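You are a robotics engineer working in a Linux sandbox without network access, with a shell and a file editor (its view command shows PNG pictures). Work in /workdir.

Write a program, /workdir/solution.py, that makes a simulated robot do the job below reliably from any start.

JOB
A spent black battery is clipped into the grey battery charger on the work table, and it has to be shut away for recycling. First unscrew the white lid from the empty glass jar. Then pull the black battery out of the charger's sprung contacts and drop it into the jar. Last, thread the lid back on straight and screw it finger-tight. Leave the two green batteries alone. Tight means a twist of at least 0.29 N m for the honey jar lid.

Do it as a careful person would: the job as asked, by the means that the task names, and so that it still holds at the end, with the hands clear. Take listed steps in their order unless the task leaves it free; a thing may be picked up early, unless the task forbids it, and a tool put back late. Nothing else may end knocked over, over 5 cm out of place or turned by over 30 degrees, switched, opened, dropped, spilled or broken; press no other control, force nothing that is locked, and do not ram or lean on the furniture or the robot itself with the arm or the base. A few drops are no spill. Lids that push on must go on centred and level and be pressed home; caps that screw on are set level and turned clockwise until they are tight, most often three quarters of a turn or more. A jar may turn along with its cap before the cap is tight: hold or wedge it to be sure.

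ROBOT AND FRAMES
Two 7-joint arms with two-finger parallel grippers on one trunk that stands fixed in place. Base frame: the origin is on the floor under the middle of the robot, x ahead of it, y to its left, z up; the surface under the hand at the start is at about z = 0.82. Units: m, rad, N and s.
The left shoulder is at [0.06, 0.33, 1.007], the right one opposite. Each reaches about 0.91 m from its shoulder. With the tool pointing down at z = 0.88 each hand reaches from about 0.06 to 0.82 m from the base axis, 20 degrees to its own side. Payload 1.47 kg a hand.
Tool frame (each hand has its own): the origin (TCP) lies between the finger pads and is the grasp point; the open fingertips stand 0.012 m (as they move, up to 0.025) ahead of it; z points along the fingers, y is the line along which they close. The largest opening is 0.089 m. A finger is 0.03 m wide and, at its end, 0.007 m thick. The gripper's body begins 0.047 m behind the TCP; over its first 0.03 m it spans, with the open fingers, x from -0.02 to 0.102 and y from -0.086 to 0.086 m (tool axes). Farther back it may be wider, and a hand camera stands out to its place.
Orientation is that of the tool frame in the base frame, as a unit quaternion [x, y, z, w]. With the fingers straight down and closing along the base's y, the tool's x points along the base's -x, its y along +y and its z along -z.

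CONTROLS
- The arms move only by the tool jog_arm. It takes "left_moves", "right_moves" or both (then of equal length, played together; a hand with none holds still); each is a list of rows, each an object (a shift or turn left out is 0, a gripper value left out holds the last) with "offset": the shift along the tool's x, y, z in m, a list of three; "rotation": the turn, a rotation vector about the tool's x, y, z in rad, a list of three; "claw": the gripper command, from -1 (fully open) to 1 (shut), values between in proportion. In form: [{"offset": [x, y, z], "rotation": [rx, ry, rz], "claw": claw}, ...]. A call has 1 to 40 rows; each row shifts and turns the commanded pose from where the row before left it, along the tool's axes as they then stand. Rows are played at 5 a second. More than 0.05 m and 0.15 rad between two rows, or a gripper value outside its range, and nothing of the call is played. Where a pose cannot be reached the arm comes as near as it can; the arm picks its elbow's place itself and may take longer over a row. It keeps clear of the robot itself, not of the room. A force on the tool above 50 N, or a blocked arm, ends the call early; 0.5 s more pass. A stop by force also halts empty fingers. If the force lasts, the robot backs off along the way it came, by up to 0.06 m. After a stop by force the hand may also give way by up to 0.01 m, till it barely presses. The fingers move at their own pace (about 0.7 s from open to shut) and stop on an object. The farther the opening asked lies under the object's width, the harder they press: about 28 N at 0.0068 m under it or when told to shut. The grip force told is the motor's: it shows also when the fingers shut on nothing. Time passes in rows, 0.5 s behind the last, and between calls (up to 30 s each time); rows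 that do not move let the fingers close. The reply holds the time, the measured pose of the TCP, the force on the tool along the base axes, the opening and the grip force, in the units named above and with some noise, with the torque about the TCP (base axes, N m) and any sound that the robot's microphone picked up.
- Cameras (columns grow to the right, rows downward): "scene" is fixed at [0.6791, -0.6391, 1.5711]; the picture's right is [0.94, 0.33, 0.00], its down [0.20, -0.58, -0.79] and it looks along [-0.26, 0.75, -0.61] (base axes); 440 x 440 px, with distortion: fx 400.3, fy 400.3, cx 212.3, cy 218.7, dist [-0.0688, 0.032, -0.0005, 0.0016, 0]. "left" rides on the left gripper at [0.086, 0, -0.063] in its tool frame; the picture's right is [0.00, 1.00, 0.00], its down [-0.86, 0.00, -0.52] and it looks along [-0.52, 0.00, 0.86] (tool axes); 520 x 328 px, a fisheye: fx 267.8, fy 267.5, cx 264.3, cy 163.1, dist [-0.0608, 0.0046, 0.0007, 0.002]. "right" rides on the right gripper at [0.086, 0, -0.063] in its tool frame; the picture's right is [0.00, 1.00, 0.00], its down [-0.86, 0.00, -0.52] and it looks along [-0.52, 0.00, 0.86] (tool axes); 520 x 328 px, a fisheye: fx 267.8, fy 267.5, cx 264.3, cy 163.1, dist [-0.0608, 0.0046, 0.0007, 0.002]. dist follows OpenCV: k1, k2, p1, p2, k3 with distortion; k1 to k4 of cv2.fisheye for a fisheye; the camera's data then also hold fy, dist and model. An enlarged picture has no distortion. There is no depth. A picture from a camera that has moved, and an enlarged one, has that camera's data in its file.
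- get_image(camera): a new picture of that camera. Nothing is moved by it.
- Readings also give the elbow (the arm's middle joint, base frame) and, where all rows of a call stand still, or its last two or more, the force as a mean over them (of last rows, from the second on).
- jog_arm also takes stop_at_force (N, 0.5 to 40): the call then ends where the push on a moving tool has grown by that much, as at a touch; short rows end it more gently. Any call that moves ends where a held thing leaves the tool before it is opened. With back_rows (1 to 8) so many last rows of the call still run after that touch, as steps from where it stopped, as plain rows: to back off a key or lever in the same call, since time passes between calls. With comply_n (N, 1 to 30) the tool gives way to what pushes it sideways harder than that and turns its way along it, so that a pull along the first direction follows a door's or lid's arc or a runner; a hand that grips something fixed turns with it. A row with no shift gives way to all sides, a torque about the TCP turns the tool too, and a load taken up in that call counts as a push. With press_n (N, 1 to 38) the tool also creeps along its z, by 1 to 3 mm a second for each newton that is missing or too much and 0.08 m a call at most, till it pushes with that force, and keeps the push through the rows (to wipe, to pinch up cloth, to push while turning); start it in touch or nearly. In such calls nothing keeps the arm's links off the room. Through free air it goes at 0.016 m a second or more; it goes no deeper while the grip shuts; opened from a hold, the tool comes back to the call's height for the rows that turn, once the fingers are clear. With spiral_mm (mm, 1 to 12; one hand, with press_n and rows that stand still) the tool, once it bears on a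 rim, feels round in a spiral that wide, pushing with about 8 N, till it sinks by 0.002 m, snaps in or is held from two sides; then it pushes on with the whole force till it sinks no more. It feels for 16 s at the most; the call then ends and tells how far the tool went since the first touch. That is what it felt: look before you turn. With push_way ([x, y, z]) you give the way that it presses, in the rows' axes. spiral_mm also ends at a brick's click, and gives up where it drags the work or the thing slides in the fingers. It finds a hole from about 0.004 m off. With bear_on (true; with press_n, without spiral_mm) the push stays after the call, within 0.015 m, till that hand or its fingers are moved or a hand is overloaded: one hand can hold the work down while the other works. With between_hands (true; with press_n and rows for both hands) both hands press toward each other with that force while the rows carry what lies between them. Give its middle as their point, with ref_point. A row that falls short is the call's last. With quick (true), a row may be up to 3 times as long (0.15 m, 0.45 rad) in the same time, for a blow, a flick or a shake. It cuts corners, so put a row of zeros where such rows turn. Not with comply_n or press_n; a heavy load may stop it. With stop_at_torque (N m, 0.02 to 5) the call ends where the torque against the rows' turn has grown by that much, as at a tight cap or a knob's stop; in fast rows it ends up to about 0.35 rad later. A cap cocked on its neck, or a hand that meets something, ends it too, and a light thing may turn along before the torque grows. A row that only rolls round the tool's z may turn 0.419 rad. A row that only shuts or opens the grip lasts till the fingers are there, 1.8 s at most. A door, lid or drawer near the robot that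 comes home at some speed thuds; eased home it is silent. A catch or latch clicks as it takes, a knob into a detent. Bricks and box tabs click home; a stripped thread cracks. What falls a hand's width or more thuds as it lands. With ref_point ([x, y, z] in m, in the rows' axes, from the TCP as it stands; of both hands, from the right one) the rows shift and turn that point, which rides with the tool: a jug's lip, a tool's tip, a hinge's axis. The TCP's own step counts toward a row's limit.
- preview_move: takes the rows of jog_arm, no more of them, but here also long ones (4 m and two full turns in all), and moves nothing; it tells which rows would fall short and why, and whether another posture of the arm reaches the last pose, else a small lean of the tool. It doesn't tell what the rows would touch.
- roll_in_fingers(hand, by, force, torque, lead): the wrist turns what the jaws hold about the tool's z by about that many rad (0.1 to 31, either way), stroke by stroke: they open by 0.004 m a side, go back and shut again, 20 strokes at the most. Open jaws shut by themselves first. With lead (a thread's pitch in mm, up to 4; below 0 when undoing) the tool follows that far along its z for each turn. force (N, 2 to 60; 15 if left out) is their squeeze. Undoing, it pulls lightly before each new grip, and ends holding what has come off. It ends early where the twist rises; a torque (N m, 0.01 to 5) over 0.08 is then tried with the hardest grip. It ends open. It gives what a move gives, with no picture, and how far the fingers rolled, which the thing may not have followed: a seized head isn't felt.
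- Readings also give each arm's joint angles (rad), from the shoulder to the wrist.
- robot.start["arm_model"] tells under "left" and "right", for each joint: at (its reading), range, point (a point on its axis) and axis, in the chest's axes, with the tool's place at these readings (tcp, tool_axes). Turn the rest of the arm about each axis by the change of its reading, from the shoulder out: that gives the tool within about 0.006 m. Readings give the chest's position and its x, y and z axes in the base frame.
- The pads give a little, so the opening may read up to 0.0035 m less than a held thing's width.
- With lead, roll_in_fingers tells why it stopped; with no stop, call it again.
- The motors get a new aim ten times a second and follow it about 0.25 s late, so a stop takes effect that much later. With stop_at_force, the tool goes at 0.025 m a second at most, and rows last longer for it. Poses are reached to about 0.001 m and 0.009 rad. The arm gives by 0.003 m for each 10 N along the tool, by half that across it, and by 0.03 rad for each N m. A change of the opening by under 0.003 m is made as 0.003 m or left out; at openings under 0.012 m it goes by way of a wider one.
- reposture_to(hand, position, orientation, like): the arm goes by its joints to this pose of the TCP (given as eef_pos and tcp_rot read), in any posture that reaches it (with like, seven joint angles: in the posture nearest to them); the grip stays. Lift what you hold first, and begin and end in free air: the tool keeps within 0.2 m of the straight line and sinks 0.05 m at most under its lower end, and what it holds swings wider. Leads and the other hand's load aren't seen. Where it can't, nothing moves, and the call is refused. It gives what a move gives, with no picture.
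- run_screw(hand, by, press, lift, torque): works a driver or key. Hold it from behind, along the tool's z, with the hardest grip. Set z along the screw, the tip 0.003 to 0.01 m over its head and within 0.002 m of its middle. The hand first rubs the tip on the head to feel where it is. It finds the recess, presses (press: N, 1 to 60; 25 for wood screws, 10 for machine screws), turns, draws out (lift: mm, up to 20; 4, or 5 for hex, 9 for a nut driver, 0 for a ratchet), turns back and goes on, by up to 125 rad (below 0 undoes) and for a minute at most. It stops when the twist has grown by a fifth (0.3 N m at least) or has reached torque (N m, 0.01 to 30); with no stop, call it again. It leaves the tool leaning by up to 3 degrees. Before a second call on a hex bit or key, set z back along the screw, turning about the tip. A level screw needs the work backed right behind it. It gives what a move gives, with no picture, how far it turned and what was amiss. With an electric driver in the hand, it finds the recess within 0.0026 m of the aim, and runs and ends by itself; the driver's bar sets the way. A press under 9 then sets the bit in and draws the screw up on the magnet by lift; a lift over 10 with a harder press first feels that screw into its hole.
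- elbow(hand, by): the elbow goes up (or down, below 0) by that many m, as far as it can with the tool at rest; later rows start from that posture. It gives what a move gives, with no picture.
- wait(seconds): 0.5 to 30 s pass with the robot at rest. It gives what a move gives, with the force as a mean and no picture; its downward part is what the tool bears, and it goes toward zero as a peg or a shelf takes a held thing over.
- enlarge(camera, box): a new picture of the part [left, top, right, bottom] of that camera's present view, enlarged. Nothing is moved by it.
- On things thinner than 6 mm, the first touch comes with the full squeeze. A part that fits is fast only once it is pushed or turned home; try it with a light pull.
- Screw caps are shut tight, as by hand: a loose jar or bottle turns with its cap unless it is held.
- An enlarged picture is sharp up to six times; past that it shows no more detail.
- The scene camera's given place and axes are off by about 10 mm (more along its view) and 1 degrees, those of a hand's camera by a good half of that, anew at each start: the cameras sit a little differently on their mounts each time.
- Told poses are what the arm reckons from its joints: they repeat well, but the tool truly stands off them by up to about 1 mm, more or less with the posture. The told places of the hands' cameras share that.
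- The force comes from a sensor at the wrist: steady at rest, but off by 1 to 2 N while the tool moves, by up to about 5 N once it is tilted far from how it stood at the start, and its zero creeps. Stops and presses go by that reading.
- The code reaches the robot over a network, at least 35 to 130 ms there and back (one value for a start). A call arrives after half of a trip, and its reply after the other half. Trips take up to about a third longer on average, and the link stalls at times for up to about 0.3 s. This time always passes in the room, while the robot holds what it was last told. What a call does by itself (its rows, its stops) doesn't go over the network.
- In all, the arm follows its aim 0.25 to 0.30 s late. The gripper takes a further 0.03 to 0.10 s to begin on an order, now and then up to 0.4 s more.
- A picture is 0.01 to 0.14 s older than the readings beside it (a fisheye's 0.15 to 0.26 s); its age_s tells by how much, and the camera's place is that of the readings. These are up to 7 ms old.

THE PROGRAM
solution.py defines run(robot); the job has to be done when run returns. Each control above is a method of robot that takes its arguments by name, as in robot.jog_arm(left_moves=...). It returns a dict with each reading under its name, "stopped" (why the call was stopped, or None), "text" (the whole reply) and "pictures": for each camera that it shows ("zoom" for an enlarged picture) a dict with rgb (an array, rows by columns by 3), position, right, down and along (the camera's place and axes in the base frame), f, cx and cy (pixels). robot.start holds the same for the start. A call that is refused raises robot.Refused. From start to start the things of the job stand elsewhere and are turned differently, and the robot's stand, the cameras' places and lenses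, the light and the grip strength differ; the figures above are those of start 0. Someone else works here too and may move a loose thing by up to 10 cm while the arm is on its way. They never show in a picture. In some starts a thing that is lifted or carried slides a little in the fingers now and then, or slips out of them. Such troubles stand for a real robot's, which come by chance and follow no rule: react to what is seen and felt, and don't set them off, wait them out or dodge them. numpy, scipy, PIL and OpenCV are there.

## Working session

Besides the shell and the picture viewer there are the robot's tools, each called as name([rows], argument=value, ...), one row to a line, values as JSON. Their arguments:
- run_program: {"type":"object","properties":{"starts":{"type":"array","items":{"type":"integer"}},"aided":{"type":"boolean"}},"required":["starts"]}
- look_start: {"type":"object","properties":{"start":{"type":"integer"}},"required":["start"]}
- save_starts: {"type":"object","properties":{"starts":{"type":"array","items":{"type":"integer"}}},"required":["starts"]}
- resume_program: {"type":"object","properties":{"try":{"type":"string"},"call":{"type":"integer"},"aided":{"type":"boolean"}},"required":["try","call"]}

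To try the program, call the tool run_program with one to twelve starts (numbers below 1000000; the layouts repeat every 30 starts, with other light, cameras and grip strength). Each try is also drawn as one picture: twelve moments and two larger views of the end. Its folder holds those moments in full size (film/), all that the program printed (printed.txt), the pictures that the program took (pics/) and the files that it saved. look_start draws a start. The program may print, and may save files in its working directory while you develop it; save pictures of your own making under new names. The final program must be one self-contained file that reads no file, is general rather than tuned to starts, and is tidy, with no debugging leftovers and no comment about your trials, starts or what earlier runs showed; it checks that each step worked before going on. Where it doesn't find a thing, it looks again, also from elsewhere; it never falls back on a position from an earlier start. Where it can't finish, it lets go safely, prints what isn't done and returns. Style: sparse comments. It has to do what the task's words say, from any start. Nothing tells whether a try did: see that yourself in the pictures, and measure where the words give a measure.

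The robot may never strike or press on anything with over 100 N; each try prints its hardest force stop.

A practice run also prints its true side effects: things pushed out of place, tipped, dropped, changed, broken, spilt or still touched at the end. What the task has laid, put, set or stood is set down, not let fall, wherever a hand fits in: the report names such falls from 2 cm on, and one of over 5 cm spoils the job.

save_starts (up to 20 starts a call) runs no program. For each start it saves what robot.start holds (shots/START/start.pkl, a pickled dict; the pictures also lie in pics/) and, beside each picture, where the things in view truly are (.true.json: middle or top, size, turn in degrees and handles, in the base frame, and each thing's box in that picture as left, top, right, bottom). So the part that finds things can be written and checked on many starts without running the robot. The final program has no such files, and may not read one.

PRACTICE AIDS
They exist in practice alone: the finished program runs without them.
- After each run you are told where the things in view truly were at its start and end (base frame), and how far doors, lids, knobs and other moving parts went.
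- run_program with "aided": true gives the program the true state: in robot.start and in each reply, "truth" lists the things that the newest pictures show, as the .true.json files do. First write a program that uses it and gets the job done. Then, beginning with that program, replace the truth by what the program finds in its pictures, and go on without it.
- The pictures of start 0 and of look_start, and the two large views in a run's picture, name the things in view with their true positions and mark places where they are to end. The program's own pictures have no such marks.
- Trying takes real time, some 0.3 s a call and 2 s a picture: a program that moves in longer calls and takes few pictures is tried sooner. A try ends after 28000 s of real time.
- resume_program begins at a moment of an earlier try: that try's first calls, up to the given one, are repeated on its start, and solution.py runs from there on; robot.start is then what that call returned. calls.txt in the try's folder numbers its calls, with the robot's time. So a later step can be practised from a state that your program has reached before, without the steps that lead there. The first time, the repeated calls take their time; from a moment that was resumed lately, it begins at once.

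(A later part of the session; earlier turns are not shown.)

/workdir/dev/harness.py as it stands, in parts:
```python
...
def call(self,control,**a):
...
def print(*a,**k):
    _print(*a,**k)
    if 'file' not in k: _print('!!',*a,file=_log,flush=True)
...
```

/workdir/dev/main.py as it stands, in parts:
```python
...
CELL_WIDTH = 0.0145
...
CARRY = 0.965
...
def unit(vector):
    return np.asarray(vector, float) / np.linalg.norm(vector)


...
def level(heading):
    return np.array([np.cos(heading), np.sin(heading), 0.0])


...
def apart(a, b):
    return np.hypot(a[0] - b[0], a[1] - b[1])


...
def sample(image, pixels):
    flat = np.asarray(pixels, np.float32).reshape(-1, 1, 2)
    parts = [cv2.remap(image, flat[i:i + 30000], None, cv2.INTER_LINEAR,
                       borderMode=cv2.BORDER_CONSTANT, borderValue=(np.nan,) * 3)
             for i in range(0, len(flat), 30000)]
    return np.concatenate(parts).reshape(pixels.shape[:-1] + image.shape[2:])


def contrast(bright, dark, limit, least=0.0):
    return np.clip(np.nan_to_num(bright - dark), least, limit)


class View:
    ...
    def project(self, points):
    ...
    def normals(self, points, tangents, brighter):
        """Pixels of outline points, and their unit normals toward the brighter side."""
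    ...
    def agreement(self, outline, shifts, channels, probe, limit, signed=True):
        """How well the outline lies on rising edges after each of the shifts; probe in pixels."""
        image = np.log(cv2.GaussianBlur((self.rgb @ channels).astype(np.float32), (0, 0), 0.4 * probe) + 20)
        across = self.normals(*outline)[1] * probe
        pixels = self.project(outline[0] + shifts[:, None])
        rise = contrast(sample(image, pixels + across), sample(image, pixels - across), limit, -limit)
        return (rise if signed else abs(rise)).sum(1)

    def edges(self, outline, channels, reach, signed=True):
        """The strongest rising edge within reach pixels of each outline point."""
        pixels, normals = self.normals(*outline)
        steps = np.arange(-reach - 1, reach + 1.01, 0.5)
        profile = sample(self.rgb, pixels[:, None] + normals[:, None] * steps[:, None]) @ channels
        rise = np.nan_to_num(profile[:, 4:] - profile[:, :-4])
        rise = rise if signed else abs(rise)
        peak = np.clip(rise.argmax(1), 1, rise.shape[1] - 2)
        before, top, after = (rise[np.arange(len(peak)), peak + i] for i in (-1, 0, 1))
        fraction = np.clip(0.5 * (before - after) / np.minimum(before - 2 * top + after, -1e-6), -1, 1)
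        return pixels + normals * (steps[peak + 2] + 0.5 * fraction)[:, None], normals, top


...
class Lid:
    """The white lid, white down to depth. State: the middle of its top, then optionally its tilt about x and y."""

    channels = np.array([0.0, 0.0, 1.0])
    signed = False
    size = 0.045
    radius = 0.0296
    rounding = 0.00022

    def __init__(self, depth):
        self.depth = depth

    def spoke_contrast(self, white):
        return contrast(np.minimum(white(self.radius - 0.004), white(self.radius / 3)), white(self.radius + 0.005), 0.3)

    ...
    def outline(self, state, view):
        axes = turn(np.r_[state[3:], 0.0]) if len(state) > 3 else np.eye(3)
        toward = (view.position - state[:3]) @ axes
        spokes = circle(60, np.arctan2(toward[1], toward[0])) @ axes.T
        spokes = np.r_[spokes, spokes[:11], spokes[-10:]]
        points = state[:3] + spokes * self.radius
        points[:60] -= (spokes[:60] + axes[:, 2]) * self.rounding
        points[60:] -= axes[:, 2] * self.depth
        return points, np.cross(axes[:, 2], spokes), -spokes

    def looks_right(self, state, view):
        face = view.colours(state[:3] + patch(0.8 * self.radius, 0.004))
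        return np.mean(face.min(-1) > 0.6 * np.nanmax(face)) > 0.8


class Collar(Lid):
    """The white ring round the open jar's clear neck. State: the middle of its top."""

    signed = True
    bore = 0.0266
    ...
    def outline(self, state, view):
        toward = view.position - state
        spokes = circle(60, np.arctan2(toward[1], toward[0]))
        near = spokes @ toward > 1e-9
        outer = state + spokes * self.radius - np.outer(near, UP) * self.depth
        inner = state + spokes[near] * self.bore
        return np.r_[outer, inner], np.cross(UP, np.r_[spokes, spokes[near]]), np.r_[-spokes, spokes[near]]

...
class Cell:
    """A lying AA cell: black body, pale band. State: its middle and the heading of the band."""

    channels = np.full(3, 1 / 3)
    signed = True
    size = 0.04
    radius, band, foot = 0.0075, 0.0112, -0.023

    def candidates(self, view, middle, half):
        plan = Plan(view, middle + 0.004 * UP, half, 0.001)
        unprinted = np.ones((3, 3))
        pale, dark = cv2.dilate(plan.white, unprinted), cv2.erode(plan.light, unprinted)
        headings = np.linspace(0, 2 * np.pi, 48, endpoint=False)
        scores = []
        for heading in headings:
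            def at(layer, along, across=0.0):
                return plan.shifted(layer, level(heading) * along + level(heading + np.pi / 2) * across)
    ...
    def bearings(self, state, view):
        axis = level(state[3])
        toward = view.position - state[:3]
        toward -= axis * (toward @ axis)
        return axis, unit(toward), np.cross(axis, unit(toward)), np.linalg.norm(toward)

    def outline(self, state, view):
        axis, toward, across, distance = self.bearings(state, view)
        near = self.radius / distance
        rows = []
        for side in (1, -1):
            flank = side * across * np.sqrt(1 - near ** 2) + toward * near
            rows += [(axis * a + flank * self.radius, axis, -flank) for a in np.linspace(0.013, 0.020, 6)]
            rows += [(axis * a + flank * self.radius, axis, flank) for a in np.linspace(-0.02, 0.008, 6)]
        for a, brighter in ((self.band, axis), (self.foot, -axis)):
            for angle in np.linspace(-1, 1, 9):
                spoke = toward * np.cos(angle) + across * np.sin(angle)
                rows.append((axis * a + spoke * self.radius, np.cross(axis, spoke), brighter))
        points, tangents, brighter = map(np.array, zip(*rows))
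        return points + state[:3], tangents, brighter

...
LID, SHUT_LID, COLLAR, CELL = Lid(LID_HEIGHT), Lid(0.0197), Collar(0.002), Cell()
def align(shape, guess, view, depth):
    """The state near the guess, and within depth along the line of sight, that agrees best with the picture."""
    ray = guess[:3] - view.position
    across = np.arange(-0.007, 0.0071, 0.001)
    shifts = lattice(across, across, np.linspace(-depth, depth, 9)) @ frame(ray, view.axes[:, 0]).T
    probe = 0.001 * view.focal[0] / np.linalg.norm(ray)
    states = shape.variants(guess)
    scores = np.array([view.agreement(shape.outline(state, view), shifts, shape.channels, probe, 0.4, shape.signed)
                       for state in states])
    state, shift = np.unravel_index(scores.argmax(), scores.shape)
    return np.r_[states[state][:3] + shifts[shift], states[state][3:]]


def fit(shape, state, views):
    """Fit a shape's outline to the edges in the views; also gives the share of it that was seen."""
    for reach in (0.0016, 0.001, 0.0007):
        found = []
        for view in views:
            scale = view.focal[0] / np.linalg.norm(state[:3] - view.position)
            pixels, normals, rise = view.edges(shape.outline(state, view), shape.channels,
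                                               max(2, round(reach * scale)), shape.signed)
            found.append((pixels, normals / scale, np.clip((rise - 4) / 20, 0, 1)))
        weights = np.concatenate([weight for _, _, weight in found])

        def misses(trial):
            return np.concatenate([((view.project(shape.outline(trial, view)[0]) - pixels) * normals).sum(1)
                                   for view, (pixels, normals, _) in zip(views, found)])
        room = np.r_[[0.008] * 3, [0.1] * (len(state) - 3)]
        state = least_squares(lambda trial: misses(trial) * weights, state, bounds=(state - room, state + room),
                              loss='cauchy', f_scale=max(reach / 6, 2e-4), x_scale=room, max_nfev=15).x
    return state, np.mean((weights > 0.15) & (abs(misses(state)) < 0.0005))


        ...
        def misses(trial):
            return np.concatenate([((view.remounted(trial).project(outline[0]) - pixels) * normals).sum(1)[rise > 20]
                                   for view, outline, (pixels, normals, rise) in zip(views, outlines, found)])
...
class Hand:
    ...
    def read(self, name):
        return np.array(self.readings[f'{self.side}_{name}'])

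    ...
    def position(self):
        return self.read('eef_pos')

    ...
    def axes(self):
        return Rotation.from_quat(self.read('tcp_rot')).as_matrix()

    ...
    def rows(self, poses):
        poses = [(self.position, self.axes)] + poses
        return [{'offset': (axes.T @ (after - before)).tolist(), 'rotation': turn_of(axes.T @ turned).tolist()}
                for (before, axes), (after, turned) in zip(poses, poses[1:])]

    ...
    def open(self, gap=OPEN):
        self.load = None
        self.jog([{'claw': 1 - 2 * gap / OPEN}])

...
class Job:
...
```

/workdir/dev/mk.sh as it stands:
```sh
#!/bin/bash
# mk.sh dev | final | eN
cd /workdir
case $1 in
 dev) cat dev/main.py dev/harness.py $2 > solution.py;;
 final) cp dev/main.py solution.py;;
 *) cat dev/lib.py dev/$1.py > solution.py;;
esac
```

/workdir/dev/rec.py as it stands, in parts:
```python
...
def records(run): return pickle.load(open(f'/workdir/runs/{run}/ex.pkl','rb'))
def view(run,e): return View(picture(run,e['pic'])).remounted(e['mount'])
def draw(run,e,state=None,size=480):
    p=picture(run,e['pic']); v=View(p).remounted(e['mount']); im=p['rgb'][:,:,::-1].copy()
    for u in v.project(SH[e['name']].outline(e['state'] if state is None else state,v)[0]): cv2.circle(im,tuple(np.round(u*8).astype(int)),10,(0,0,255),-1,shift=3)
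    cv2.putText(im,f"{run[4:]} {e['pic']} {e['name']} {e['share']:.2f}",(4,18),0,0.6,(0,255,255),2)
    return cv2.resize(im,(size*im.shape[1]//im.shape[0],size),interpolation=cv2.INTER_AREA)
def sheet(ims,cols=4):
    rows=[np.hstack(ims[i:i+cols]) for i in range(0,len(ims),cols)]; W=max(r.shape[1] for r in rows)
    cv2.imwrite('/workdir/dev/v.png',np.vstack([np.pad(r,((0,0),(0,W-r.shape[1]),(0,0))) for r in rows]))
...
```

```bash
cd /workdir && sed -n '184,202p' runs/017_start106/log.txt | cut -c1-150; cd dev; python rec.py 017_start112:30,37,43,45,59,61 && python - <<'EOF'
import cv2
im=cv2.imread('v.png'); print(im.shape); cv2.imwrite('v.png',cv2.resize(im,None,fx=0.7,fy=0.7,interpolation=cv2.INTER_AREA))
EOF
```

```text
 244.0 take_lid    r jog_ 1 p[0.3596 -0.2700 0.8430] g0.0729 F[0.0 0.3 0.2] Tz-0.01 q[-0.2 -0.4 0.4 2.8 0.2 0.7 1.6]  
 245.2 take_lid    r wait 0 p[0.3596 -0.2699 0.8430] g0.0729 F[-0.1 0.4 0.0] Tz-0.01 q[-0.2 -0.4 0.4 2.8 0.2 0.7 1.6]  
 246.8 take_lid    r jog_ 1 p[0.3595 -0.2698 0.8431] g0.0588 F[-0.1 0.4 0.3] Tz-0.01 q[-0.2 -0.4 0.4 2.8 0.2 0.7 1.6]  
 247.9 take_lid    r wait 0 p[0.3595 -0.2698 0.8431] g0.0588 F[-0.1 0.4 0.3] Tz-0.01 q[-0.2 -0.4 0.4 2.8 0.2 0.7 1.6]  
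 249.4 seat_lid    r jog_ 4 p[0.3594 -0.2695 0.9661] g0.0585 F[0.1 0.6 0.5] Tz-0.01 q[-0.2 -0.6 0.3 2.6 0.2 1.2 1.6] lid@[-1 0 10] tilt1  
 251.1 seat_lid    r jog_ 5 p[0.3405 -0.1205 0.9640] g0.0585 F[0.1 0.3 -0.2] Tz-0.01 q[0.0 -0.5 0.5 2.4 0.3 1.1 1.6] lid@[-1 0 10] tilt1  
 252.2 held_lid    r wait 0 p[0.3405 -0.1211 0.9642] g0.0585 F[0.4 0.3 0.2] Tz-0.01 q[0.0 -0.5 0.5 2.4 0.3 1.1 1.6] lid@[-0 0 10] tilt1  
     SEE lid r pic63 [0.3403 -0.1195 0.9601 0.0074 0.0062] share 0.79 err[0.3 1.5 -0.9] tilt1
 253.9 seat_lid    r jog_ 2 p[0.3422 -0.1226 0.9513] g0.0585 F[-0.1 0.4 0.3] Tz-0.01 q[0.0 -0.5 0.6 2.5 0.3 1.1 1.6] lid@[-1 0 10] tilt1  
 254.8 seat_lid    r jog_ 1 p[0.3404 -0.1221 0.9509] g0.0585 F[0.3 0.1 0.1] Tz-0.02 q[0.0 -0.5 0.6 2.5 0.3 1.1 1.6] lid@[-0 0 10] tilt1  
 255.7 seat_lid    r jog_ 1 p[0.3421 -0.1229 0.9510] g0.0585 F[0.4 0.2 0.3] Tz-0.02 q[0.0 -0.5 0.6 2.5 0.3 1.1 1.6] lid@[-0 0 10] tilt1  
 256.6 seat_lid    r jog_ 1 p[0.3414 -0.1214 0.9499] g0.0585 F[0.3 0.1 0.2] Tz-0.02 q[0.0 -0.5 0.6 2.5 0.3 1.1 1.6] lid@[-1 0 10] tilt1  
 258.4 seat_lid    r jog_12 p[0.3416 -0.1226 0.9463] g0.0585 F[0.0 0.2 0.2] Tz-0.01 q[0.0 -0.5 0.6 2.5 0.3 1.1 1.6] lid@[-1 0 10] tilt1  stopped in ro
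 276.5 seat_lid    r jog_ 2 p[0.3422 -0.1211 0.9373] g0.0585 F[0.0 -1.6 6.4] Tz-0.06 q[0.0 -0.4 0.6 2.5 0.3 1.0 1.6] lid@[-0 0 10] tilt1  
 277.4 screw_on    r jog_ 1 p[0.3422 -0.1213 0.9373] g0.0585 F[-1.3 -1.5 7.1] Tz-0.03 q[0.0 -0.4 0.6 2.5 0.3 1.0 1.6]  
 280.2 screw_on    r jog_11 p[0.3411 -0.1213 0.9368] g0.0585 F[-0.2 1.6 7.7] Tz0.04 q[-0.2 -0.5 0.7 2.5 0.4 1.1 2.6]  
 281.8 take_lid    r jog_ 1 p[0.3410 -0.1215 0.9368] g0.0733 F[0.2 0.1 0.0] Tz-0.01 q[-0.2 -0.5 0.7 2.5 0.4 1.1 2.6]  
 284.2 take_lid    r jog_ 9 p[0.3400 -0.1210 0.9380] g0.0733 F[0.0 0.2 0.1] Tz-0.02 q[0.0 -0.4 0.6 2.5 0.2 1.1 1.6]  
 285.1 take_lid    r jog_ 1 p[0.3410 -0.1214 0.9427] g0.0733 F[-0.1 0.2 0.1] Tz-0.02 q[0.0 -0.4 0.6 2.5 0.3 1.1 1.6]  
(960, 2200, 3)
```

View /workdir/dev/v.png

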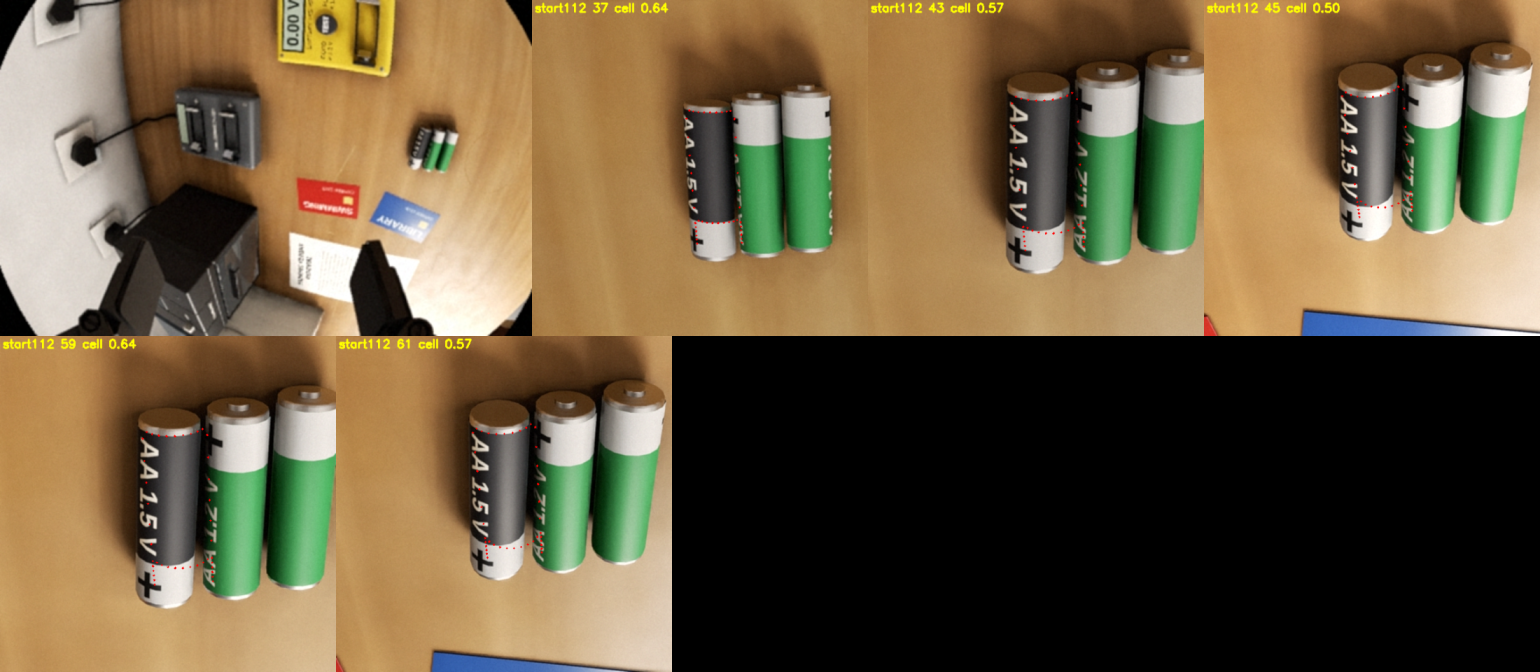

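```bash
cd /workdir && grep -nE " 18[2-5]\.[0-9] s" runs/017_start107/calls.txt; python - <<'EOF'
import json,glob
for f in glob.glob('shots/0/pics/*.true.json')+glob.glob('shots/1/pics/*scene.true.json'):
    d=json.load(open(f))
    for t in (d if isinstance(d,list) else d.get('things',d)):
        if isinstance(t,dict) and any(k in t['name'] for k in('batter','bay')): print(f.split('/')[1],{k:v for k,v in t.items() if k!='box'})
    
EOF
cat > dev/x_slip.py <<'EOF'

def run(robot):
    job=Job(robot); l=job.left
    l.load=CELL_WIDTH
    goal=np.array([0.56,l.position[1],CARRY]); ax=l.axes
    try:
        for i in range(30):
            r=l.call('jog_arm',left_moves=l.rows([(l.position+0.012*unit(goal-l.position),ax)]))
            if apart(l.position,goal)<0.012 or r['stopped']: break
    except Mishap as m: print(m)
    print(r['text'][:400])
EOF
bash dev/mk.sh dev dev/x_slip.py
```

```text
151:151 182.0 s jog_arm
152:152 183.1 s wait
153:153 183.2 s get_image
154:154 183.3 s enlarge
155:155 185.4 s jog_arm
0 {'name': 'alkaline battery', 'centre': [0.765, 0.08, 0.853], 'size': [0.05, 0.014, 0.015], 'yaw': 90.0, 'tilt': 0, 'foot_top_z': [0.846, 0.86]}
0 {'name': 'rechargeable battery', 'centre': [0.529, 0.05, 0.827], 'size': [0.05, 0.014, 0.015], 'yaw': -91.0, 'tilt': 9, 'foot_top_z': [0.819, 0.835]}
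0 {'name': 'rechargeable battery', 'centre': [0.574, 0.05, 0.827], 'size': [0.05, 0.014, 0.015], 'yaw': -98.0, 'tilt': 9, 'foot_top_z': [0.819, 0.835]}
0 {'name': 'test bay sprung contact', 'centre': [0.635, -0.036, 0.851], 'moves': 'slides', 'axis': [0.0, 1.0, 0.0], 'now': -0.0, 'shut_open': [0.0, 0.005]}
0 {'name': 'alkaline battery', 'centre': [0.765, 0.08, 0.853], 'size': [0.05, 0.014, 0.015], 'yaw': 90.0, 'tilt': 0, 'foot_top_z': [0.846, 0.86]}
0 {'name': 'rechargeable battery', 'centre': [0.529, 0.05, 0.827], 'size': [0.05, 0.014, 0.015], 'yaw': -91.0, 'tilt': 9, 'foot_top_z': [0.819, 0.835]}
0 {'name': 'rechargeable battery', 'centre': [0.574, 0.05, 0.827], 'size': [0.05, 0.014, 0.015], 'yaw': -98.0, 'tilt': 9, 'foot_top_z': [0.819, 0.835]}
0 {'name': 'test bay sprung contact', 'centre': [0.635, -0.036, 0.851], 'moves': 'slides', 'axis': [0.0, 1.0, 0.0], 'now': -0.0, 'shut_open': [0.0, 0.005]}
0 {'name': 'alkaline battery', 'centre': [0.765, 0.08, 0.853], 'size': [0.05, 0.014, 0.015], 'yaw': 90.0, 'tilt': 0, 'foot_top_z': [0.846, 0.86]}
0 {'name': 'rechargeable battery', 'centre': [0.529, 0.05, 0.827], 'size': [0.05, 0.014, 0.015], 'yaw': -91.0, 'tilt': 9, 'foot_top_z': [0.819, 0.835]}
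0 {'name': 'rechargeable battery', 'centre': [0.574, 0.05, 0.827], 'size': [0.05, 0.014, 0.015], 'yaw': -98.0, 'tilt': 9, 'foot_top_z': [0.819, 0.835]}
0 {'name': 'test bay sprung contact', 'centre': [0.635, -0.036, 0.851], 'moves': 'slides', 'axis': [0.0, 1.0, 0.0], 'now': -0.0, 'shut_open': [0.0, 0.005]}
1 {'name': 'alkaline battery', 'centre': [0.715, 0.03, 0.853], 'size': [0.05, 0.014, 0.015], 'yaw': 90.0, 'tilt': 0, 'foot_top_z': [0.846, 0.86]}
1 {'name': 'rechargeable battery', 'centre': [0.479, 0.0, 0.827], 'size': [0.05, 0.014, 0.015], 'yaw': -91.0, 'tilt': 9, 'foot_top_z': [0.819, 0.835]}
1 {'name': 'rechargeable battery', 'centre': [0.524, 0.0, 0.827], 'size': [0.05, 0.014, 0.015], 'yaw': -98.0, 'tilt': 9, 'foot_top_z': [0.819, 0.835]}
1 {'name': 'test bay sprung contact', 'centre': [0.585, -0.086, 0.851], 'moves': 'slides', 'axis': [0.0, 1.0, 0.0], 'now': -0.0, 'shut_open': [0.0, 0.005]}
1 {'name': 'battery tester test button', 'centre': [0.625, -0.11, 0.847], 'handles': [[0.625, -0.11, 0.849]], 'moves': 'slides', 'axis': [0.0, 0.0, -1.0], 'now': -0.0, 'shut_open': [0.0, 0.003]}
1 {'name': 'battery tester', 'centre': [0.62, -0.11, 0.838], 'size': [0.09, 0.12, 0.036], 'yaw': -90.0, 'tilt': 0, 'foot_top_z': [0.82, 0.856]}
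```

resume_program(try="017_start107", call=154, aided=true)

```text
start 107: the program ran to its end; ended at 192 s after 7 calls; force stops 0; side effects: none; picture: runs/018_start107/film.png
truly, at the start (base frame, m): honey jar middle [0.367, -0.063, 0.874], turned 163.0 degrees; alkaline battery middle [0.815, 0.08, 0.853], turned 90.0 degrees; honey jar lid middle [0.367, -0.063, 0.924], turned 163.0 degrees
truly, at the end (base frame, m): honey jar middle [0.367, -0.063, 0.874], turned 163.0 degrees; alkaline battery middle [0.746, 0.089, 0.827], turned 96.0 degrees; front charging bay sprung contact middle [0.835, 0.104, 0.853], slid to -0.0 (shut 0.0, open 0.005); expired pool card middle [0.71, 0.16, 0.82], turned -82.0 degrees; test bay sprung contact middle [0.685, -0.036, 0.851], slid to -0.0 (shut 0.0, open 0.005); rechargeable battery middle [0.624, 0.05, 0.827], turned -98.0 degrees; battery tester test button middle [0.725, -0.06, 0.847], slid to -0.0 (shut 0.0, open 0.003); battery tester middle [0.72, -0.06, 0.838], turned -90.0 degrees; rechargeable battery middle [0.579, 0.05, 0.827], turned -91.0 degrees; battery charger middle [0.87, 0.08, 0.839], turned -90.0 degrees; expired library card middle [0.6, 0.16, 0.82], turned -100.0 degrees; back charging bay sprung contact middle [0.89, 0.104, 0.853], slid to -0.0 (shut 0.0, open 0.005); honey jar lid middle [0.368, -0.211, 0.827], turned 55.0 degrees; permit form middle [0.65, 0.31, 0.82], its own corners [[0.54, 0.376, 0.82], [0.55, 0.229, 0.82], [0.76, 0.244, 0.82], [0.75, 0.391, 0.82]], 100% lying open; card shredder power switch middle [0.84, 0.326, 1.012], slid to 0.0 (shut 0.0, open 0.012); card shredder middle [0.89, 0.3, 0.912], turned -90.0 degrees
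truly, parts that move: battery tester test button slides from 0 (shut) to 3 (open) mm: -0 at the start, -0 to -0 on the way, -0 at the end; card shredder power switch slides from 0 (shut) to 12 (open) mm: 0 at the start, 0 to 0 on the way, 0 at the end; shredder bin slides from 0 (shut) to 100 (open) mm: 0 at the start, 0 to 0 on the way, 0 at the end; sharpener shavings drawer slides from 0 (shut) to 45 (open) mm: -0 at the start, -0 to -0 on the way, -0 at the end; front charging bay sprung contact slides from 0 (shut) to 5 (open) mm: -0 at the start, -0 to -0 on the way, -0 at the end; test bay sprung contact slides from 0 (shut) to 5 (open) mm: -0 at the start, -0 to -0 on the way, -0 at the end; back charging bay sprung contact slides from 0 (shut) to 5 (open) mm: -0 at the start, -0 to -0 on the way, -0 at the end
time: 191.9
left_eef_pos: [0.7202, 0.0809, 0.9509]
left_tcp_rot: [-0.696, 0.697, -0.124, 0.123]
left_contact_force: [0.1, 0.5, 0.5]
left_wrist_torque: [-0.07, 0.04, -0.02]
left_finger_gap: 0.0
left_grasp_force: 20.8
left_joint angles: [0.649, 0.627, -0.354, 1.365, 0.101, 0.853, -1.236]
left_elbow: [0.2399, 0.2172, 1.215]
right_eef_pos: [0.3677, -0.1526, 1.0607]
right_tcp_rot: [-0.706, 0.708, -0.00
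```

```bash
cd /workdir && cut -c1-260 runs/018_start107/log.txt | sed -E 's/q\[[^]]*\]//'; cd dev; python rec.py 017_start107:22,24,26 017_start114:31 && python - <<'EOF'
import cv2
im=cv2.imread('v.png'); print(im.shape); cv2.imwrite('v.png',cv2.resize(im,None,fx=0.8,fy=0.8,interpolation=cv2.INTER_AREA))
EOF
```

```text
 185.1 -           l jog_ 1 p[0.7920 0.0809 0.9436] g0.0144 F[0.0 0.5 0.1] Tz-0.02  cell@[-1 -0 22] tilt1  
 186.1 -           l jog_ 1 p[0.7801 0.0812 0.9456] g0.0144 F[-0.1 0.6 0.3] Tz-0.03  cell@[-1 1 22] tilt3  
 187.8 -           l jog_ 1 p[0.7683 0.0811 0.9467] g0.0144 F[-0.1 0.5 0.3] Tz-0.02  cell@[-1 -0 21] tilt3  
 188.7 -           l jog_ 1 p[0.7560 0.0812 0.9470] g0.0144 F[0.3 0.6 0.1] Tz-0.03  cell@[-1 0 21] tilt3  
 189.8 -           l jog_ 1 p[0.7439 0.0806 0.9489] g0.0144 F[-0.1 0.6 0.6] Tz-0.03  cell@[-1 0 21] tilt3  
 190.8 -           l jog_ 1 p[0.7326 0.0817 0.9496] g0.0144 F[0.0 0.5 0.0] Tz-0.02  cell@[-1 -0 21] tilt3  
 191.9 -           l jog_ 1 p[0.7202 0.0809 0.9509] g0.0000 F[0.1 0.5 0.5] Tz-0.02  cell@[-8 20 125] tilt176  stopped in row 1 (left hand): the held thing left the tool; the commanded pose is now the measured one
!! time: 191.9
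left_eef_pos: [0.7202, 0.0809, 0.9509]
left_tcp_rot: [-0.696, 0.697, -0.124, 0.123]
left_contact_force: [0.1, 0.5, 0.5]
left_wrist_torque: [-0.07, 0.04, -0.02]
left_finger_gap: 0.0
left_grasp_force: 20.8
left_joint angles: [0.649, 0.627, -0.354, 1.365, 0.101, 0.853, -1.236]
left_elbow: [0.2399, 0.2172, 1.215]
right_eef_pos: [0.3677, -0.1526, 1.0607]
right_tcp_rot: [-0.706, 0.708, -0.00
(480, 1920, 3)
```

View /workdir/dev/v.png

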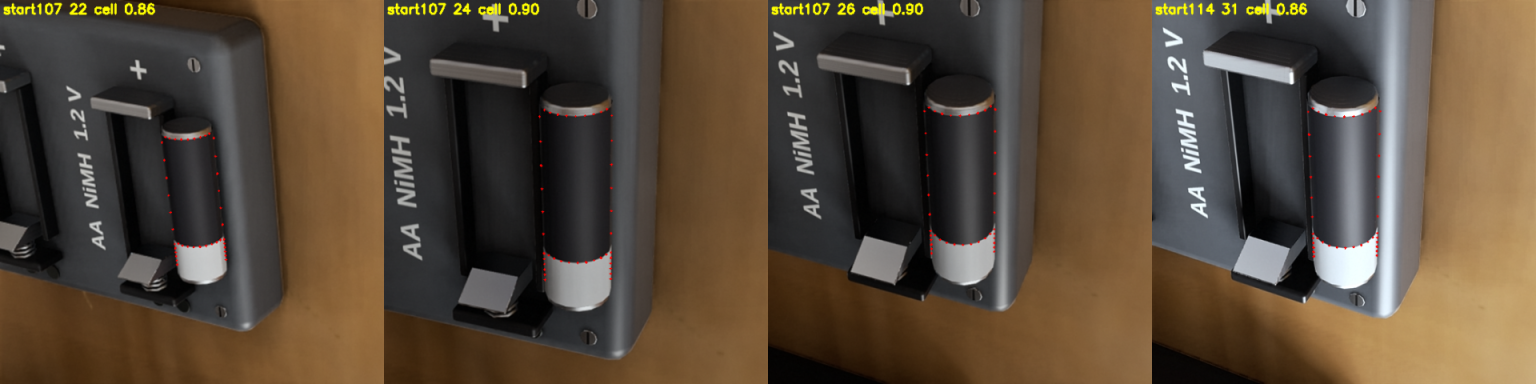

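```bash
cd /workdir/dev && cp main.py main_v1.py && python - <<'EOF'
s=open('main.py').read()
s=s.replace('''        return points, np.cross(axes[:, 2], spokes), -spokes

''','''        return points, np.cross(axes[:, 2], spokes), -spokes

    def misfit(self, state, view, shifts):
        return 0.0

''',1)
s=s.replace('''    def looks_right(self, state, view):
        axis, toward, across, _ = self.bearings(state, view)

        def colours(stations):
            return view.colours(np.array([state[:3] + axis * a + (toward * np.cos(b) + across * np.sin(b)) * self.radius
                                          for a in stations for b in np.linspace(-1, 1, 7)]))
        body, band = colours(np.linspace(-0.02, 0.008, 9)), np.percentile(colours((0.013, 0.016, 0.019)).min(-1), 70)
        return np.percentile(body.max(-1), 30) < 0.55 * band and np.median(np.ptp(body, axis=-1)) < 0.15 * band
''','''    def skin(self, state, view, stations, angles):
        axis, toward, across, _ = self.bearings(state, view)
        return np.array([state[:3] + axis * a + (toward * np.cos(b) + across * np.sin(b)) * self.radius
                         for a in stations for b in angles])

    def misfit(self, state, view, shifts):
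        """Colour within the outline, where the cell has none."""
        rgb = view.colours(self.skin(state, view, np.linspace(-0.02, 0.02, 9), (-1, 1)) + shifts[:, None])
        return 2 * contrast(np.ptp(rgb, axis=-1) / (rgb.max(-1) + 20), 0.2, 0.3).sum(1)

    def looks_right(self, state, view):
        body, band = (view.colours(self.skin(state, view, stations, np.linspace(-1, 1, 7)))
                      for stations in (np.linspace(-0.02, 0.008, 9), (0.013, 0.016, 0.019)))
        pale = np.percentile(band.min(-1), 70)
        return np.percentile(body.max(-1), 30) < 0.55 * pale and np.median(np.ptp(body, axis=-1)) < 0.15 * pale
''',1)
s=s.replace('''shape.signed)
                       for state in states])''','''shape.signed)
                       - shape.misfit(state, view, shifts) for state in states])''',1)
open('main.py','w').write(s)
EOF
cat > t7.py <<'EOF'
import sys,glob
from rec import *
from multiprocessing import Pool
def one(run):
  real=[];fake=[(0,0)]
  for e in records(run):
    if e['name']!='cell' or not e['truth']: continue
    c=np.array(e['truth']['centre']); g=e['guess']
    v=view(run,e); x,s=fit(CELL,align(CELL,g,v,e.get('depth',0.03)),[v]); s*=CELL.looks_right(x,v)
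    ray=unit(c-v.position); d=g[:3]-c; off=np.linalg.norm(d-ray*(d@ray))
    dh=abs((g[3]-np.radians(e['truth']['yaw'])+np.pi)%(2*np.pi)-np.pi)
    if off<0.012 and dh<0.5: real.append(f"{e['pic']}:{e['share']:.2f}>{s:.2f}{np.round((x[:3]-c)*1000,1)}")
    else: fake.append((round(s,2),e['pic']))
  return f"{run[4:]} {' '.join(real)} fake {max(fake)}"
if __name__=='__main__':
  runs=[d.split('/')[-1] for p in sys.argv[1:] for d in sorted(glob.glob('../runs/'+p))]
  for r in Pool(4).map(one,runs): print(r)
EOF
nproc; python t7.py '012*' '014*' '017*'
```

```text
2
start100 25:0.71>0.71[-0.4 -0.   0.3] 31:0.93>0.93[ 0.   0.3 -0.2] 33:0.93>0.93[-0.1  0.1  0.1] fake (np.float64(0.38), 29)
start101 27:0.79>0.79[-0.   1.5 -0. ] 29:1.00>1.00[ 0.1  0.9 -0.2] 31:1.00>1.00[0.  0.3 0. ] 45:0.98>0.98[-0.5  2.   0.9] 47:0.00>1.00[-1.   0.4  0.7] 57:0.74>0.98[-0.4  2.2  0.9] 61:0.00>1.00[-1.2  0.2  0.6] 71:0.69>0.88[-0.3  2.   0.7] 75:0.00>1.00[-1.2  0.2  0.4] 85:0.79>0.90[-0.8  1.8  1.2] 87:0.00>1.00[-1.1  0.4  0.6] fake (np.float64(0.36), 65)
start102 23:0.93>0.93[-1.  -2.  -0.5] 25:0.93>0.93[-0.8 -1.1 -0.5] 27:1.00>1.00[-0.9 -0.7  0. ] fake (np.float64(0.4), 22)
start103 28:0.93>0.93[-0.  -0.6 -0.6] 30:0.90>0.90[ 0.2  0.3 -0.7] 32:0.93>0.93[ 0.4  0.3 -0.8] fake (0, 0)
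start104 22:0.86>0.86[ 0.4 -1.8  0.4] 24:0.86>0.86[-0.1 -1.6  0. ] 26:0.88>0.88[-0.3 -1.7 -0.4] fake (np.float64(0.0), 21)
start105 21:0.71>0.71[-0.2 -2.4 -0.2] 27:0.98>0.98[ 0.2 -1.1 -0.3] 29:0.98>0.98[ 0.1 -0.9 -0.2] fake (np.float64(0.33), 24)
start106 27:0.76>0.76[-0.8  1.   1.1] 29:1.00>1.00[0.1 1.1 0. ] 31:0.90>0.90[ 0.1  0.7 -0.1] fake (np.float64(0.31), 26)
start107 22:0.86>0.86[-0.4 -1.4 -0.9] 24:0.90>0.90[-0.2 -0.6 -0.4] 26:0.90>0.90[ 0.1 -0.5  0. ] 32:0.83>0.83[-0.  -1.  -1.2] 34:0.79>0.79[ 0.1 -0.6 -0.4] 36:0.79>0.79[ 0.3  0.2 -0.4] fake (np.float64(0.26), 21)
start108 26:0.79>0.79[-1.   0.7  1.4] 28:0.98>0.98[0.3 0.8 0.4] 30:1.00>1.00[0.4 0.5 0.5] fake (np.float64(0.0), 25)
start109 22:0.93>0.93[-0.  -0.3 -0.3] 24:0.88>0.88[ 0.  -0.7  0.2] 26:0.86>0.86[ 0.1 -0.7  0.3] fake (np.float64(0.0), 21)
start110 57:0.86>0.86[-0.3  0.6 -1.2] 59:0.95>0.95[-0.1  0.7 -0.6] 61:0.93>0.93[-0.   0.4 -0.8] fake (np.float64(0.4), 48)
start111 21:0.86>0.86[ 1.7 -2.  -3.1] 23:0.93>0.93[ 0.  -1.4 -1. ] 25:0.93>0.93[ 0.5 -0.4 -1.1] fake (0, 0)
start112 21:0.71>0.71[ 0.7 -0.9  0.3] 27:0.93>0.93[ 1.2 -0.7  0.3] 29:0.98>0.98[ 0.7 -1.4  1. ] 34:0.50>0.45[-0.3 -2.7  3.1] 37:0.64>0.64[ 0.9 -1.  -1. ] 43:0.57>0.57[-2.5 -2.3  3.6] 45:0.50>0.50[-2.9 -1.5  1.1] 53:0.64>0.67[ 0.5 -0.6 -1.6] 59:0.64>0.64[-2.6 -2.   3.1] 61:0.57>0.57[ -3.5 -10.6  17. ] 70:0.62>0.69[-0.1 -1.  -1.1] 75:0.50>0.50[-4.3 -0.4 -1.6] 84:0.57>0.57[-0.6 -0.5 -2.2] 98:0.55>0.74[ 0.1  0.1 -2. ] 111:0.71>0.71[ 1.1 -1.9 -0.4] 113:0.48>0.45[-4.3  0.  -1.9] fake (np.float64(0.45), 41)
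start113 28:0.98>0.98[-0.2  0.4  0.6] 30:0.98>0.98[0.  0.1 0.4] 32:0.98>0.98[ 0.  -0.2  0.6] fake (np.float64(0.0), 27)
start114 27:0.86>0.86[-0.3  0.4 -0.3] 29:0.93>0.93[ 0.2  0.4 -0.5] 31:0.86>0.86[ 0.4  0.6 -0.4] fake (0, 0)
start115 21:0.88>0.88[ 0.1  0.2 -1. ] 23:0.86>0.86[ 0.4  0.1 -0.5] 25:0.90>0.90[ 0.3  0.6 -0.6] fake (0, 0)
```

```bash
cd /workdir/dev && cat > t8.py <<'EOF'
from rec import *
run='017_start112'; R={e['pic']:e for e in records(run)}; ims=[]
for n in (43,45):
    e=R[n]; v=view(run,e); c=np.r_[e['truth']['centre'],np.radians(e['truth']['yaw'])]
    a=align(CELL,e['guess'],v,0.008); print(c,e['guess'],a)
    ims+= [draw(run,e,c,700)[80:620,200:640],draw(run,e,a,700)[80:620,200:640]]
    for z in (0.0165,-0.005):
        print(np.round(v.colours(c[:3]+level(c[3])*z+np.outer(np.arange(-0.012,0.0121,0.0015),level(c[3]+np.pi/2)))).astype(int).tolist())
sheet(ims)
EOF
python t8.py
```

```text
[0.562      0.056      0.827      1.50098316] [0.56175382 0.05527035 0.82515801 1.541647  ] [0.55942478 0.05264755 0.83268772 1.601647  ]
[[169, 130, 81], [167, 128, 81], [155, 118, 75], [106, 87, 72], [127, 117, 107], [168, 162, 155], [191, 185, 181], [204, 199, 194], [213, 208, 203], [218, 212, 208], [221, 215, 210], [214, 209, 203], [188, 184, 177], [140, 107, 75], [119, 97, 69], [100, 105, 85], [122, 142, 113]]
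[[71, 46, 20], [56, 33, 12], [42, 25, 8], [107, 91, 73], [107, 99, 88], [141, 134, 124], [49, 46, 48], [67, 64, 64], [93, 90, 88], [103, 100, 98], [92, 87, 87], [68, 66, 65], [38, 38, 36], [2, 1, 1], [3, 14, 4], [13, 52, 19], [30, 89, 41]]
[0.562      0.056      0.827      1.50098316] [0.55945771 0.05368442 0.83063771 1.5965265 ] [0.55856422 0.05495239 0.82902714 1.5965265 ]
[[203, 159, 103], [198, 156, 101], [200, 156, 104], [119, 99, 82], [146, 137, 124], [135, 129, 125], [55, 53, 53], [79, 76, 75], [124, 121, 117], [162, 158, 153], [210, 206, 201], [252, 247, 241], [231, 228, 223], [175, 140, 104], [182, 145, 106], [91, 102, 80], [72, 96, 65]]
[[95, 64, 35], [68, 42, 19], [58, 35, 15], [64, 50, 35], [20, 17, 17], [35, 32, 32], [55, 52, 53], [83, 80, 79], [120, 114, 112], [150, 145, 141], [142, 139, 135], [104, 101, 100], [65, 66, 64], [6, 5, 4], [5, 9, 3], [13, 48, 18], [37, 95, 45]]
```

View /workdir/dev/v.png

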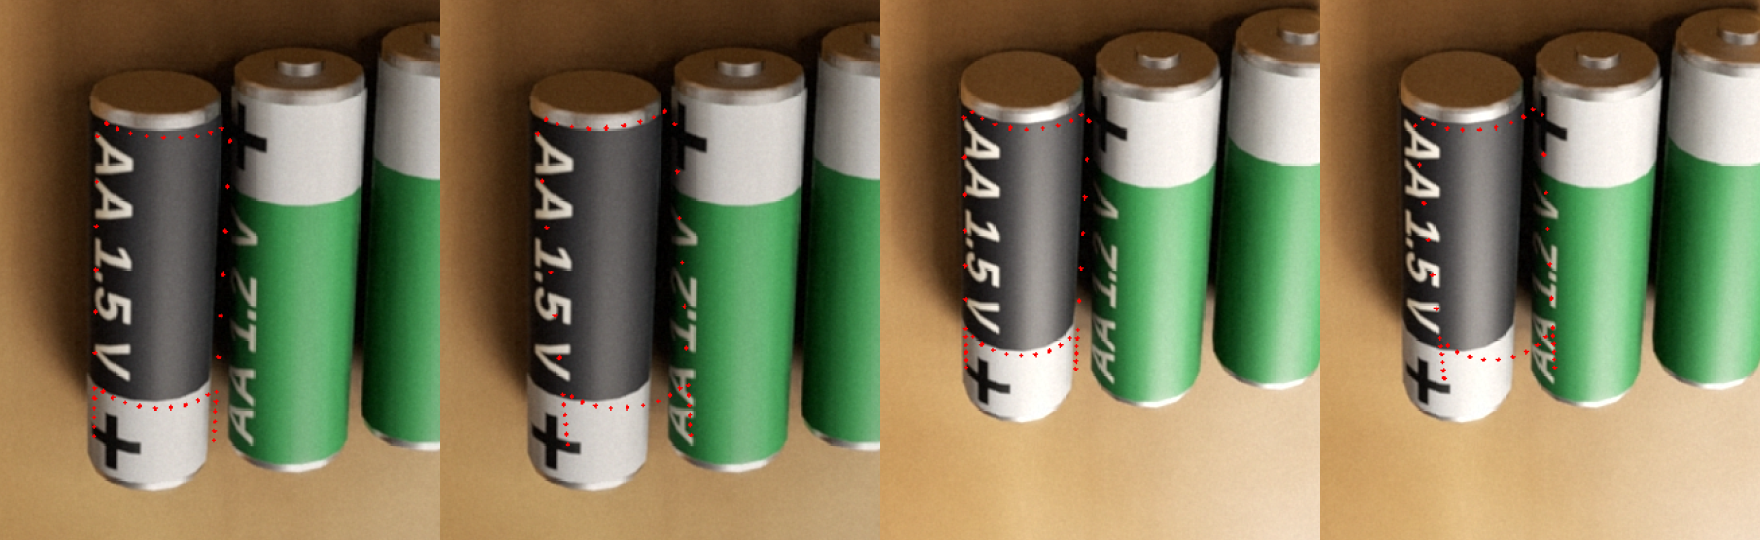

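```bash
cd /workdir/dev && python - <<'EOF'
s=open('main.py').read()
def rep(a,b):
    global s
    assert s.count(a)==1,(a,s.count(a)); s=s.replace(a,b)
rep('''
    def misfit(self, state, view, shifts):
        return 0.0
''','')
rep('''    def misfit(self, state, view, shifts):
        """Colour within the outline, where the cell has none."""
        rgb = view.colours(self.skin(state, view, np.linspace(-0.02, 0.02, 9), (-1, 1)) + shifts[:, None])
        return 2 * contrast(np.ptp(rgb, axis=-1) / (rgb.max(-1) + 20), 0.2, 0.3).sum(1)

''','')
rep('''shape.signed)
                       - shape.misfit(state, view, shifts) for state in states])''','''shape.signed)
                       for state in states])''')
rep('''        image = np.log(cv2.GaussianBlur((self.rgb @ channels).astype(np.float32), (0, 0), 0.4 * probe) + 20)
        across = self.normals(*outline)[1] * probe
        pixels = self.project(outline[0] + shifts[:, None])
        rise = contrast(sample(image, pixels + across), sample(image, pixels - across), limit, -limit)
''','''        image = np.log(cv2.GaussianBlur(self.rgb, (0, 0), 0.4 * probe) + 20)
        across = self.normals(*outline)[1] * probe
        pixels = self.project(outline[0] + shifts[:, None])
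        rise = contrast(*[(sample(image, pixels + way) * channels).sum(-1) for way in (across, -across)], limit, -limit)
''')
rep('''        profile = sample(self.rgb, pixels[:, None] + normals[:, None] * steps[:, None]) @ channels
''','''        profile = (sample(self.rgb, pixels + normals * steps[:, None, None]) * channels).sum(-1).T
''')
rep('''    channels = np.array([0.0, 0.0, 1.0])
    signed = False
''','''    channels = np.array([0.0, 0.0, 1.0])
    cues = 1
    signed = False
''')
rep('''    """A lying AA cell: black body, pale band. State: its middle and the heading of the band."""

    channels = np.full(3, 1 / 3)
''','''    """A lying AA cell: black body, pale band. State: its middle and the heading of the band.

    Its outline is traced twice: by brightness, and by being less yellow than the wood.
    """

    channels = np.repeat([[1 / 3, 1 / 3, 1 / 3], [-0.5, -0.5, 1.0]], 42, axis=0)
    cues = 2
''')
rep('''    radius, band, foot = 0.0075, 0.0112, -0.023
''','''    radius, band, foot, end = 0.0075, 0.0112, -0.023, 0.0245
''')
rep('''        for side in (1, -1):
            flank = side * across * np.sqrt(1 - near ** 2) + toward * near
            rows += [(axis * a + flank * self.radius, axis, -flank) for a in np.linspace(0.013, 0.020, 6)]
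            rows += [(axis * a + flank * self.radius, axis, flank) for a in np.linspace(-0.02, 0.008, 6)]
        for a, brighter in ((self.band, axis), (self.foot, -axis)):
            for angle in np.linspace(-1, 1, 9):
                spoke = toward * np.cos(angle) + across * np.sin(angle)
                rows.append((axis * a + spoke * self.radius, np.cross(axis, spoke), brighter))
''','''        for dark, rings in ((1, (self.band, self.foot)), (-1, (self.end, -self.end))):
            for side in (1, -1):
                flank = side * across * np.sqrt(1 - near ** 2) + toward * near
                rows += [(axis * a + flank * self.radius, axis, -flank) for a in np.linspace(0.013, 0.020, 6)]
                rows += [(axis * a + flank * self.radius, axis, dark * flank) for a in np.linspace(-0.02, 0.008, 6)]
            for a in rings:
                for angle in np.linspace(-1, 1, 9):
                    spoke = toward * np.cos(angle) + across * np.sin(angle)
                    tangent = across * np.cos(angle) - toward * np.sin(angle)
                    rows.append((axis * a + spoke * self.radius, tangent, dark * np.sign(a) * axis))
''')
rep('''    def skin(self, state, view, stations, angles):
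        axis, toward, across, _ = self.bearings(state, view)
        return np.array([state[:3] + axis * a + (toward * np.cos(b) + across * np.sin(b)) * self.radius
                         for a in stations for b in angles])

    def looks_right(self, state, view):
        body, band = (view.colours(self.skin(state, view, stations, np.linspace(-1, 1, 7)))
                      for stations in (np.linspace(-0.02, 0.008, 9), (0.013, 0.016, 0.019)))
''','''    def looks_right(self, state, view):
        axis, toward, across, _ = self.bearings(state, view)
        arc = [(toward * np.cos(angle) + across * np.sin(angle)) * self.radius for angle in np.linspace(-1, 1, 7)]
        body, band = (view.colours(np.array([state[:3] + axis * a + spoke for a in stations for spoke in arc]))
                      for stations in (np.linspace(-0.02, 0.008, 9), (0.013, 0.016, 0.019)))
''')
rep('''    return state, np.mean((weights > 0.15) & (abs(misses(state)) < 0.0005))
''','''    seen = (weights > 0.15) & (abs(misses(state)) < 0.0005)
    return state, seen.reshape(len(views), shape.cues, -1).any(1).mean()
''')
open('main.py','w').write(s)
EOF
sed -i 's/Pool(4)/Pool(2)/' t7.py; time python t7.py '012*' '014*' '017*'
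```

```text
start100 25:0.71>0.71[-0.4 -0.   0.3] 31:0.93>0.93[ 0.   0.3 -0.2] 33:0.93>0.93[-0.1  0.1  0.1] fake (np.float64(0.4), 29)
start101 27:0.79>0.76[ 0.1  1.6 -0.1] 29:1.00>1.00[ 0.1  0.9 -0.2] 31:1.00>1.00[0.  0.3 0. ] 45:0.98>0.98[-0.7  2.4 -0. ] 47:0.00>1.00[-1.2  0.4  0.1] 57:0.74>0.98[-0.6  2.7 -0.1] 61:0.00>1.00[-1.4  0.2  0.1] 71:0.69>0.90[-0.4  2.4 -0.3] 75:0.00>1.00[-1.3  0.2  0.1] 85:0.79>0.95[-1.   2.4  0.1] 87:0.00>1.00[-1.3  0.4  0.2] fake (np.float64(0.38), 41)
start102 23:0.93>0.93[-0.9 -2.  -0.6] 25:0.93>0.93[-0.8 -1.  -0.6] 27:1.00>1.00[-0.9 -0.8  0.1] fake (np.float64(0.38), 22)
start103 28:0.93>0.93[-0.  -0.5 -0.6] 30:0.90>0.88[ 0.2  0.3 -0.7] 32:0.93>0.93[ 0.4  0.3 -0.9] fake (0, 0)
start104 22:0.86>0.86[ 0.4 -1.9  0.4] 24:0.86>0.86[-0.1 -1.6  0. ] 26:0.88>0.88[-0.3 -1.7 -0.3] fake (np.float64(0.0), 21)
start105 21:0.71>0.71[-0.2 -2.4 -0.2] 27:0.98>0.98[ 0.2 -1.1 -0.3] 29:0.98>0.98[ 0.1 -0.9 -0.3] fake (np.float64(0.52), 25)
start106 27:0.76>0.76[-0.8  1.1  1.1] 29:1.00>1.00[ 0.1  1.1 -0. ] 31:0.90>0.74[-2.6 -5.3  9.9] fake (np.float64(0.52), 26)
start107 22:0.86>0.86[-0.3 -1.4 -1. ] 24:0.90>0.90[-0.2 -0.6 -0.4] 26:0.90>0.88[ 0.1 -0.5  0. ] 32:0.83>1.00[-0.1 -1.2 -1.1] 34:0.79>0.98[ 0.1 -0.6 -0.5] 36:0.79>1.00[ 0.3  0.1 -0.3] fake (np.float64(0.26), 21)
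start108 26:0.79>0.76[-1.   0.7  1.4] 28:0.98>1.00[0.3 0.8 0.4] 30:1.00>1.00[0.4 0.5 0.5] fake (np.float64(0.0), 25)
start109 22:0.93>0.93[-0.  -0.2 -0.5] 24:0.88>0.90[ 0.  -0.7  0.1] 26:0.86>0.86[ 0.1 -0.7  0.3] fake (np.float64(0.0), 21)
start110 57:0.86>0.86[-0.3  0.6 -1.3] 59:0.95>0.95[-0.1  0.8 -0.6] 61:0.93>0.93[-0.   0.4 -0.9] fake (np.float64(0.57), 49)
start111 21:0.86>0.86[ 2.  -1.7 -3.5] 23:0.93>0.93[ 0.1 -1.4 -1.1] 25:0.93>0.93[ 0.5 -0.4 -1.2] fake (0, 0)
start112 21:0.71>0.71[ 0.8 -0.9  0.3] 27:0.93>0.93[ 1.2 -0.7  0.3] 29:0.98>0.98[ 0.7 -1.4  1. ] 34:0.50>0.86[ 0.5 -1.4 -1. ] 37:0.64>0.95[ 1.3 -0.7 -2.5] 43:0.57>0.86[ 0.9 -0.4 -1.3] 45:0.50>0.86[ 0.6 -0.3 -0.7] 53:0.64>0.98[ 1.1 -0.6 -2.3] 59:0.64>0.86[ 0.8 -0.2 -1.6] 61:0.57>0.88[ 0.6  0.2 -1.1] 70:0.62>0.88[ 1.  -0.8 -2. ] 75:0.50>0.86[ 0.5 -0.2 -1.7] 84:0.57>0.88[ 1.  -0.8 -1.7] 98:0.55>0.90[ 0.5  0.7 -2.9] 111:0.71>0.71[ 1.  -1.9 -0.6] 113:0.48>0.79[ 0.5 -0.2 -1.1] fake (np.float64(0.43), 63)
start113 28:0.98>0.98[-0.2  0.4  0.6] 30:0.98>0.98[0.  0.1 0.4] 32:0.98>0.98[ 0.  -0.2  0.6] fake (np.float64(0.0), 27)
start114 27:0.86>0.86[-0.2  0.4 -0.3] 29:0.93>0.93[ 0.2  0.4 -0.5] 31:0.86>0.86[ 0.4  0.6 -0.3] fake (0, 0)
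start115 21:0.88>0.88[ 0.2  0.2 -1.1] 23:0.86>0.86[ 0.4  0.1 -0.6] 25:0.90>0.90[ 0.3  0.5 -0.6] fake (0, 0)
real	0m45.532s
user	1m4.204s
sys	0m7.021s
```

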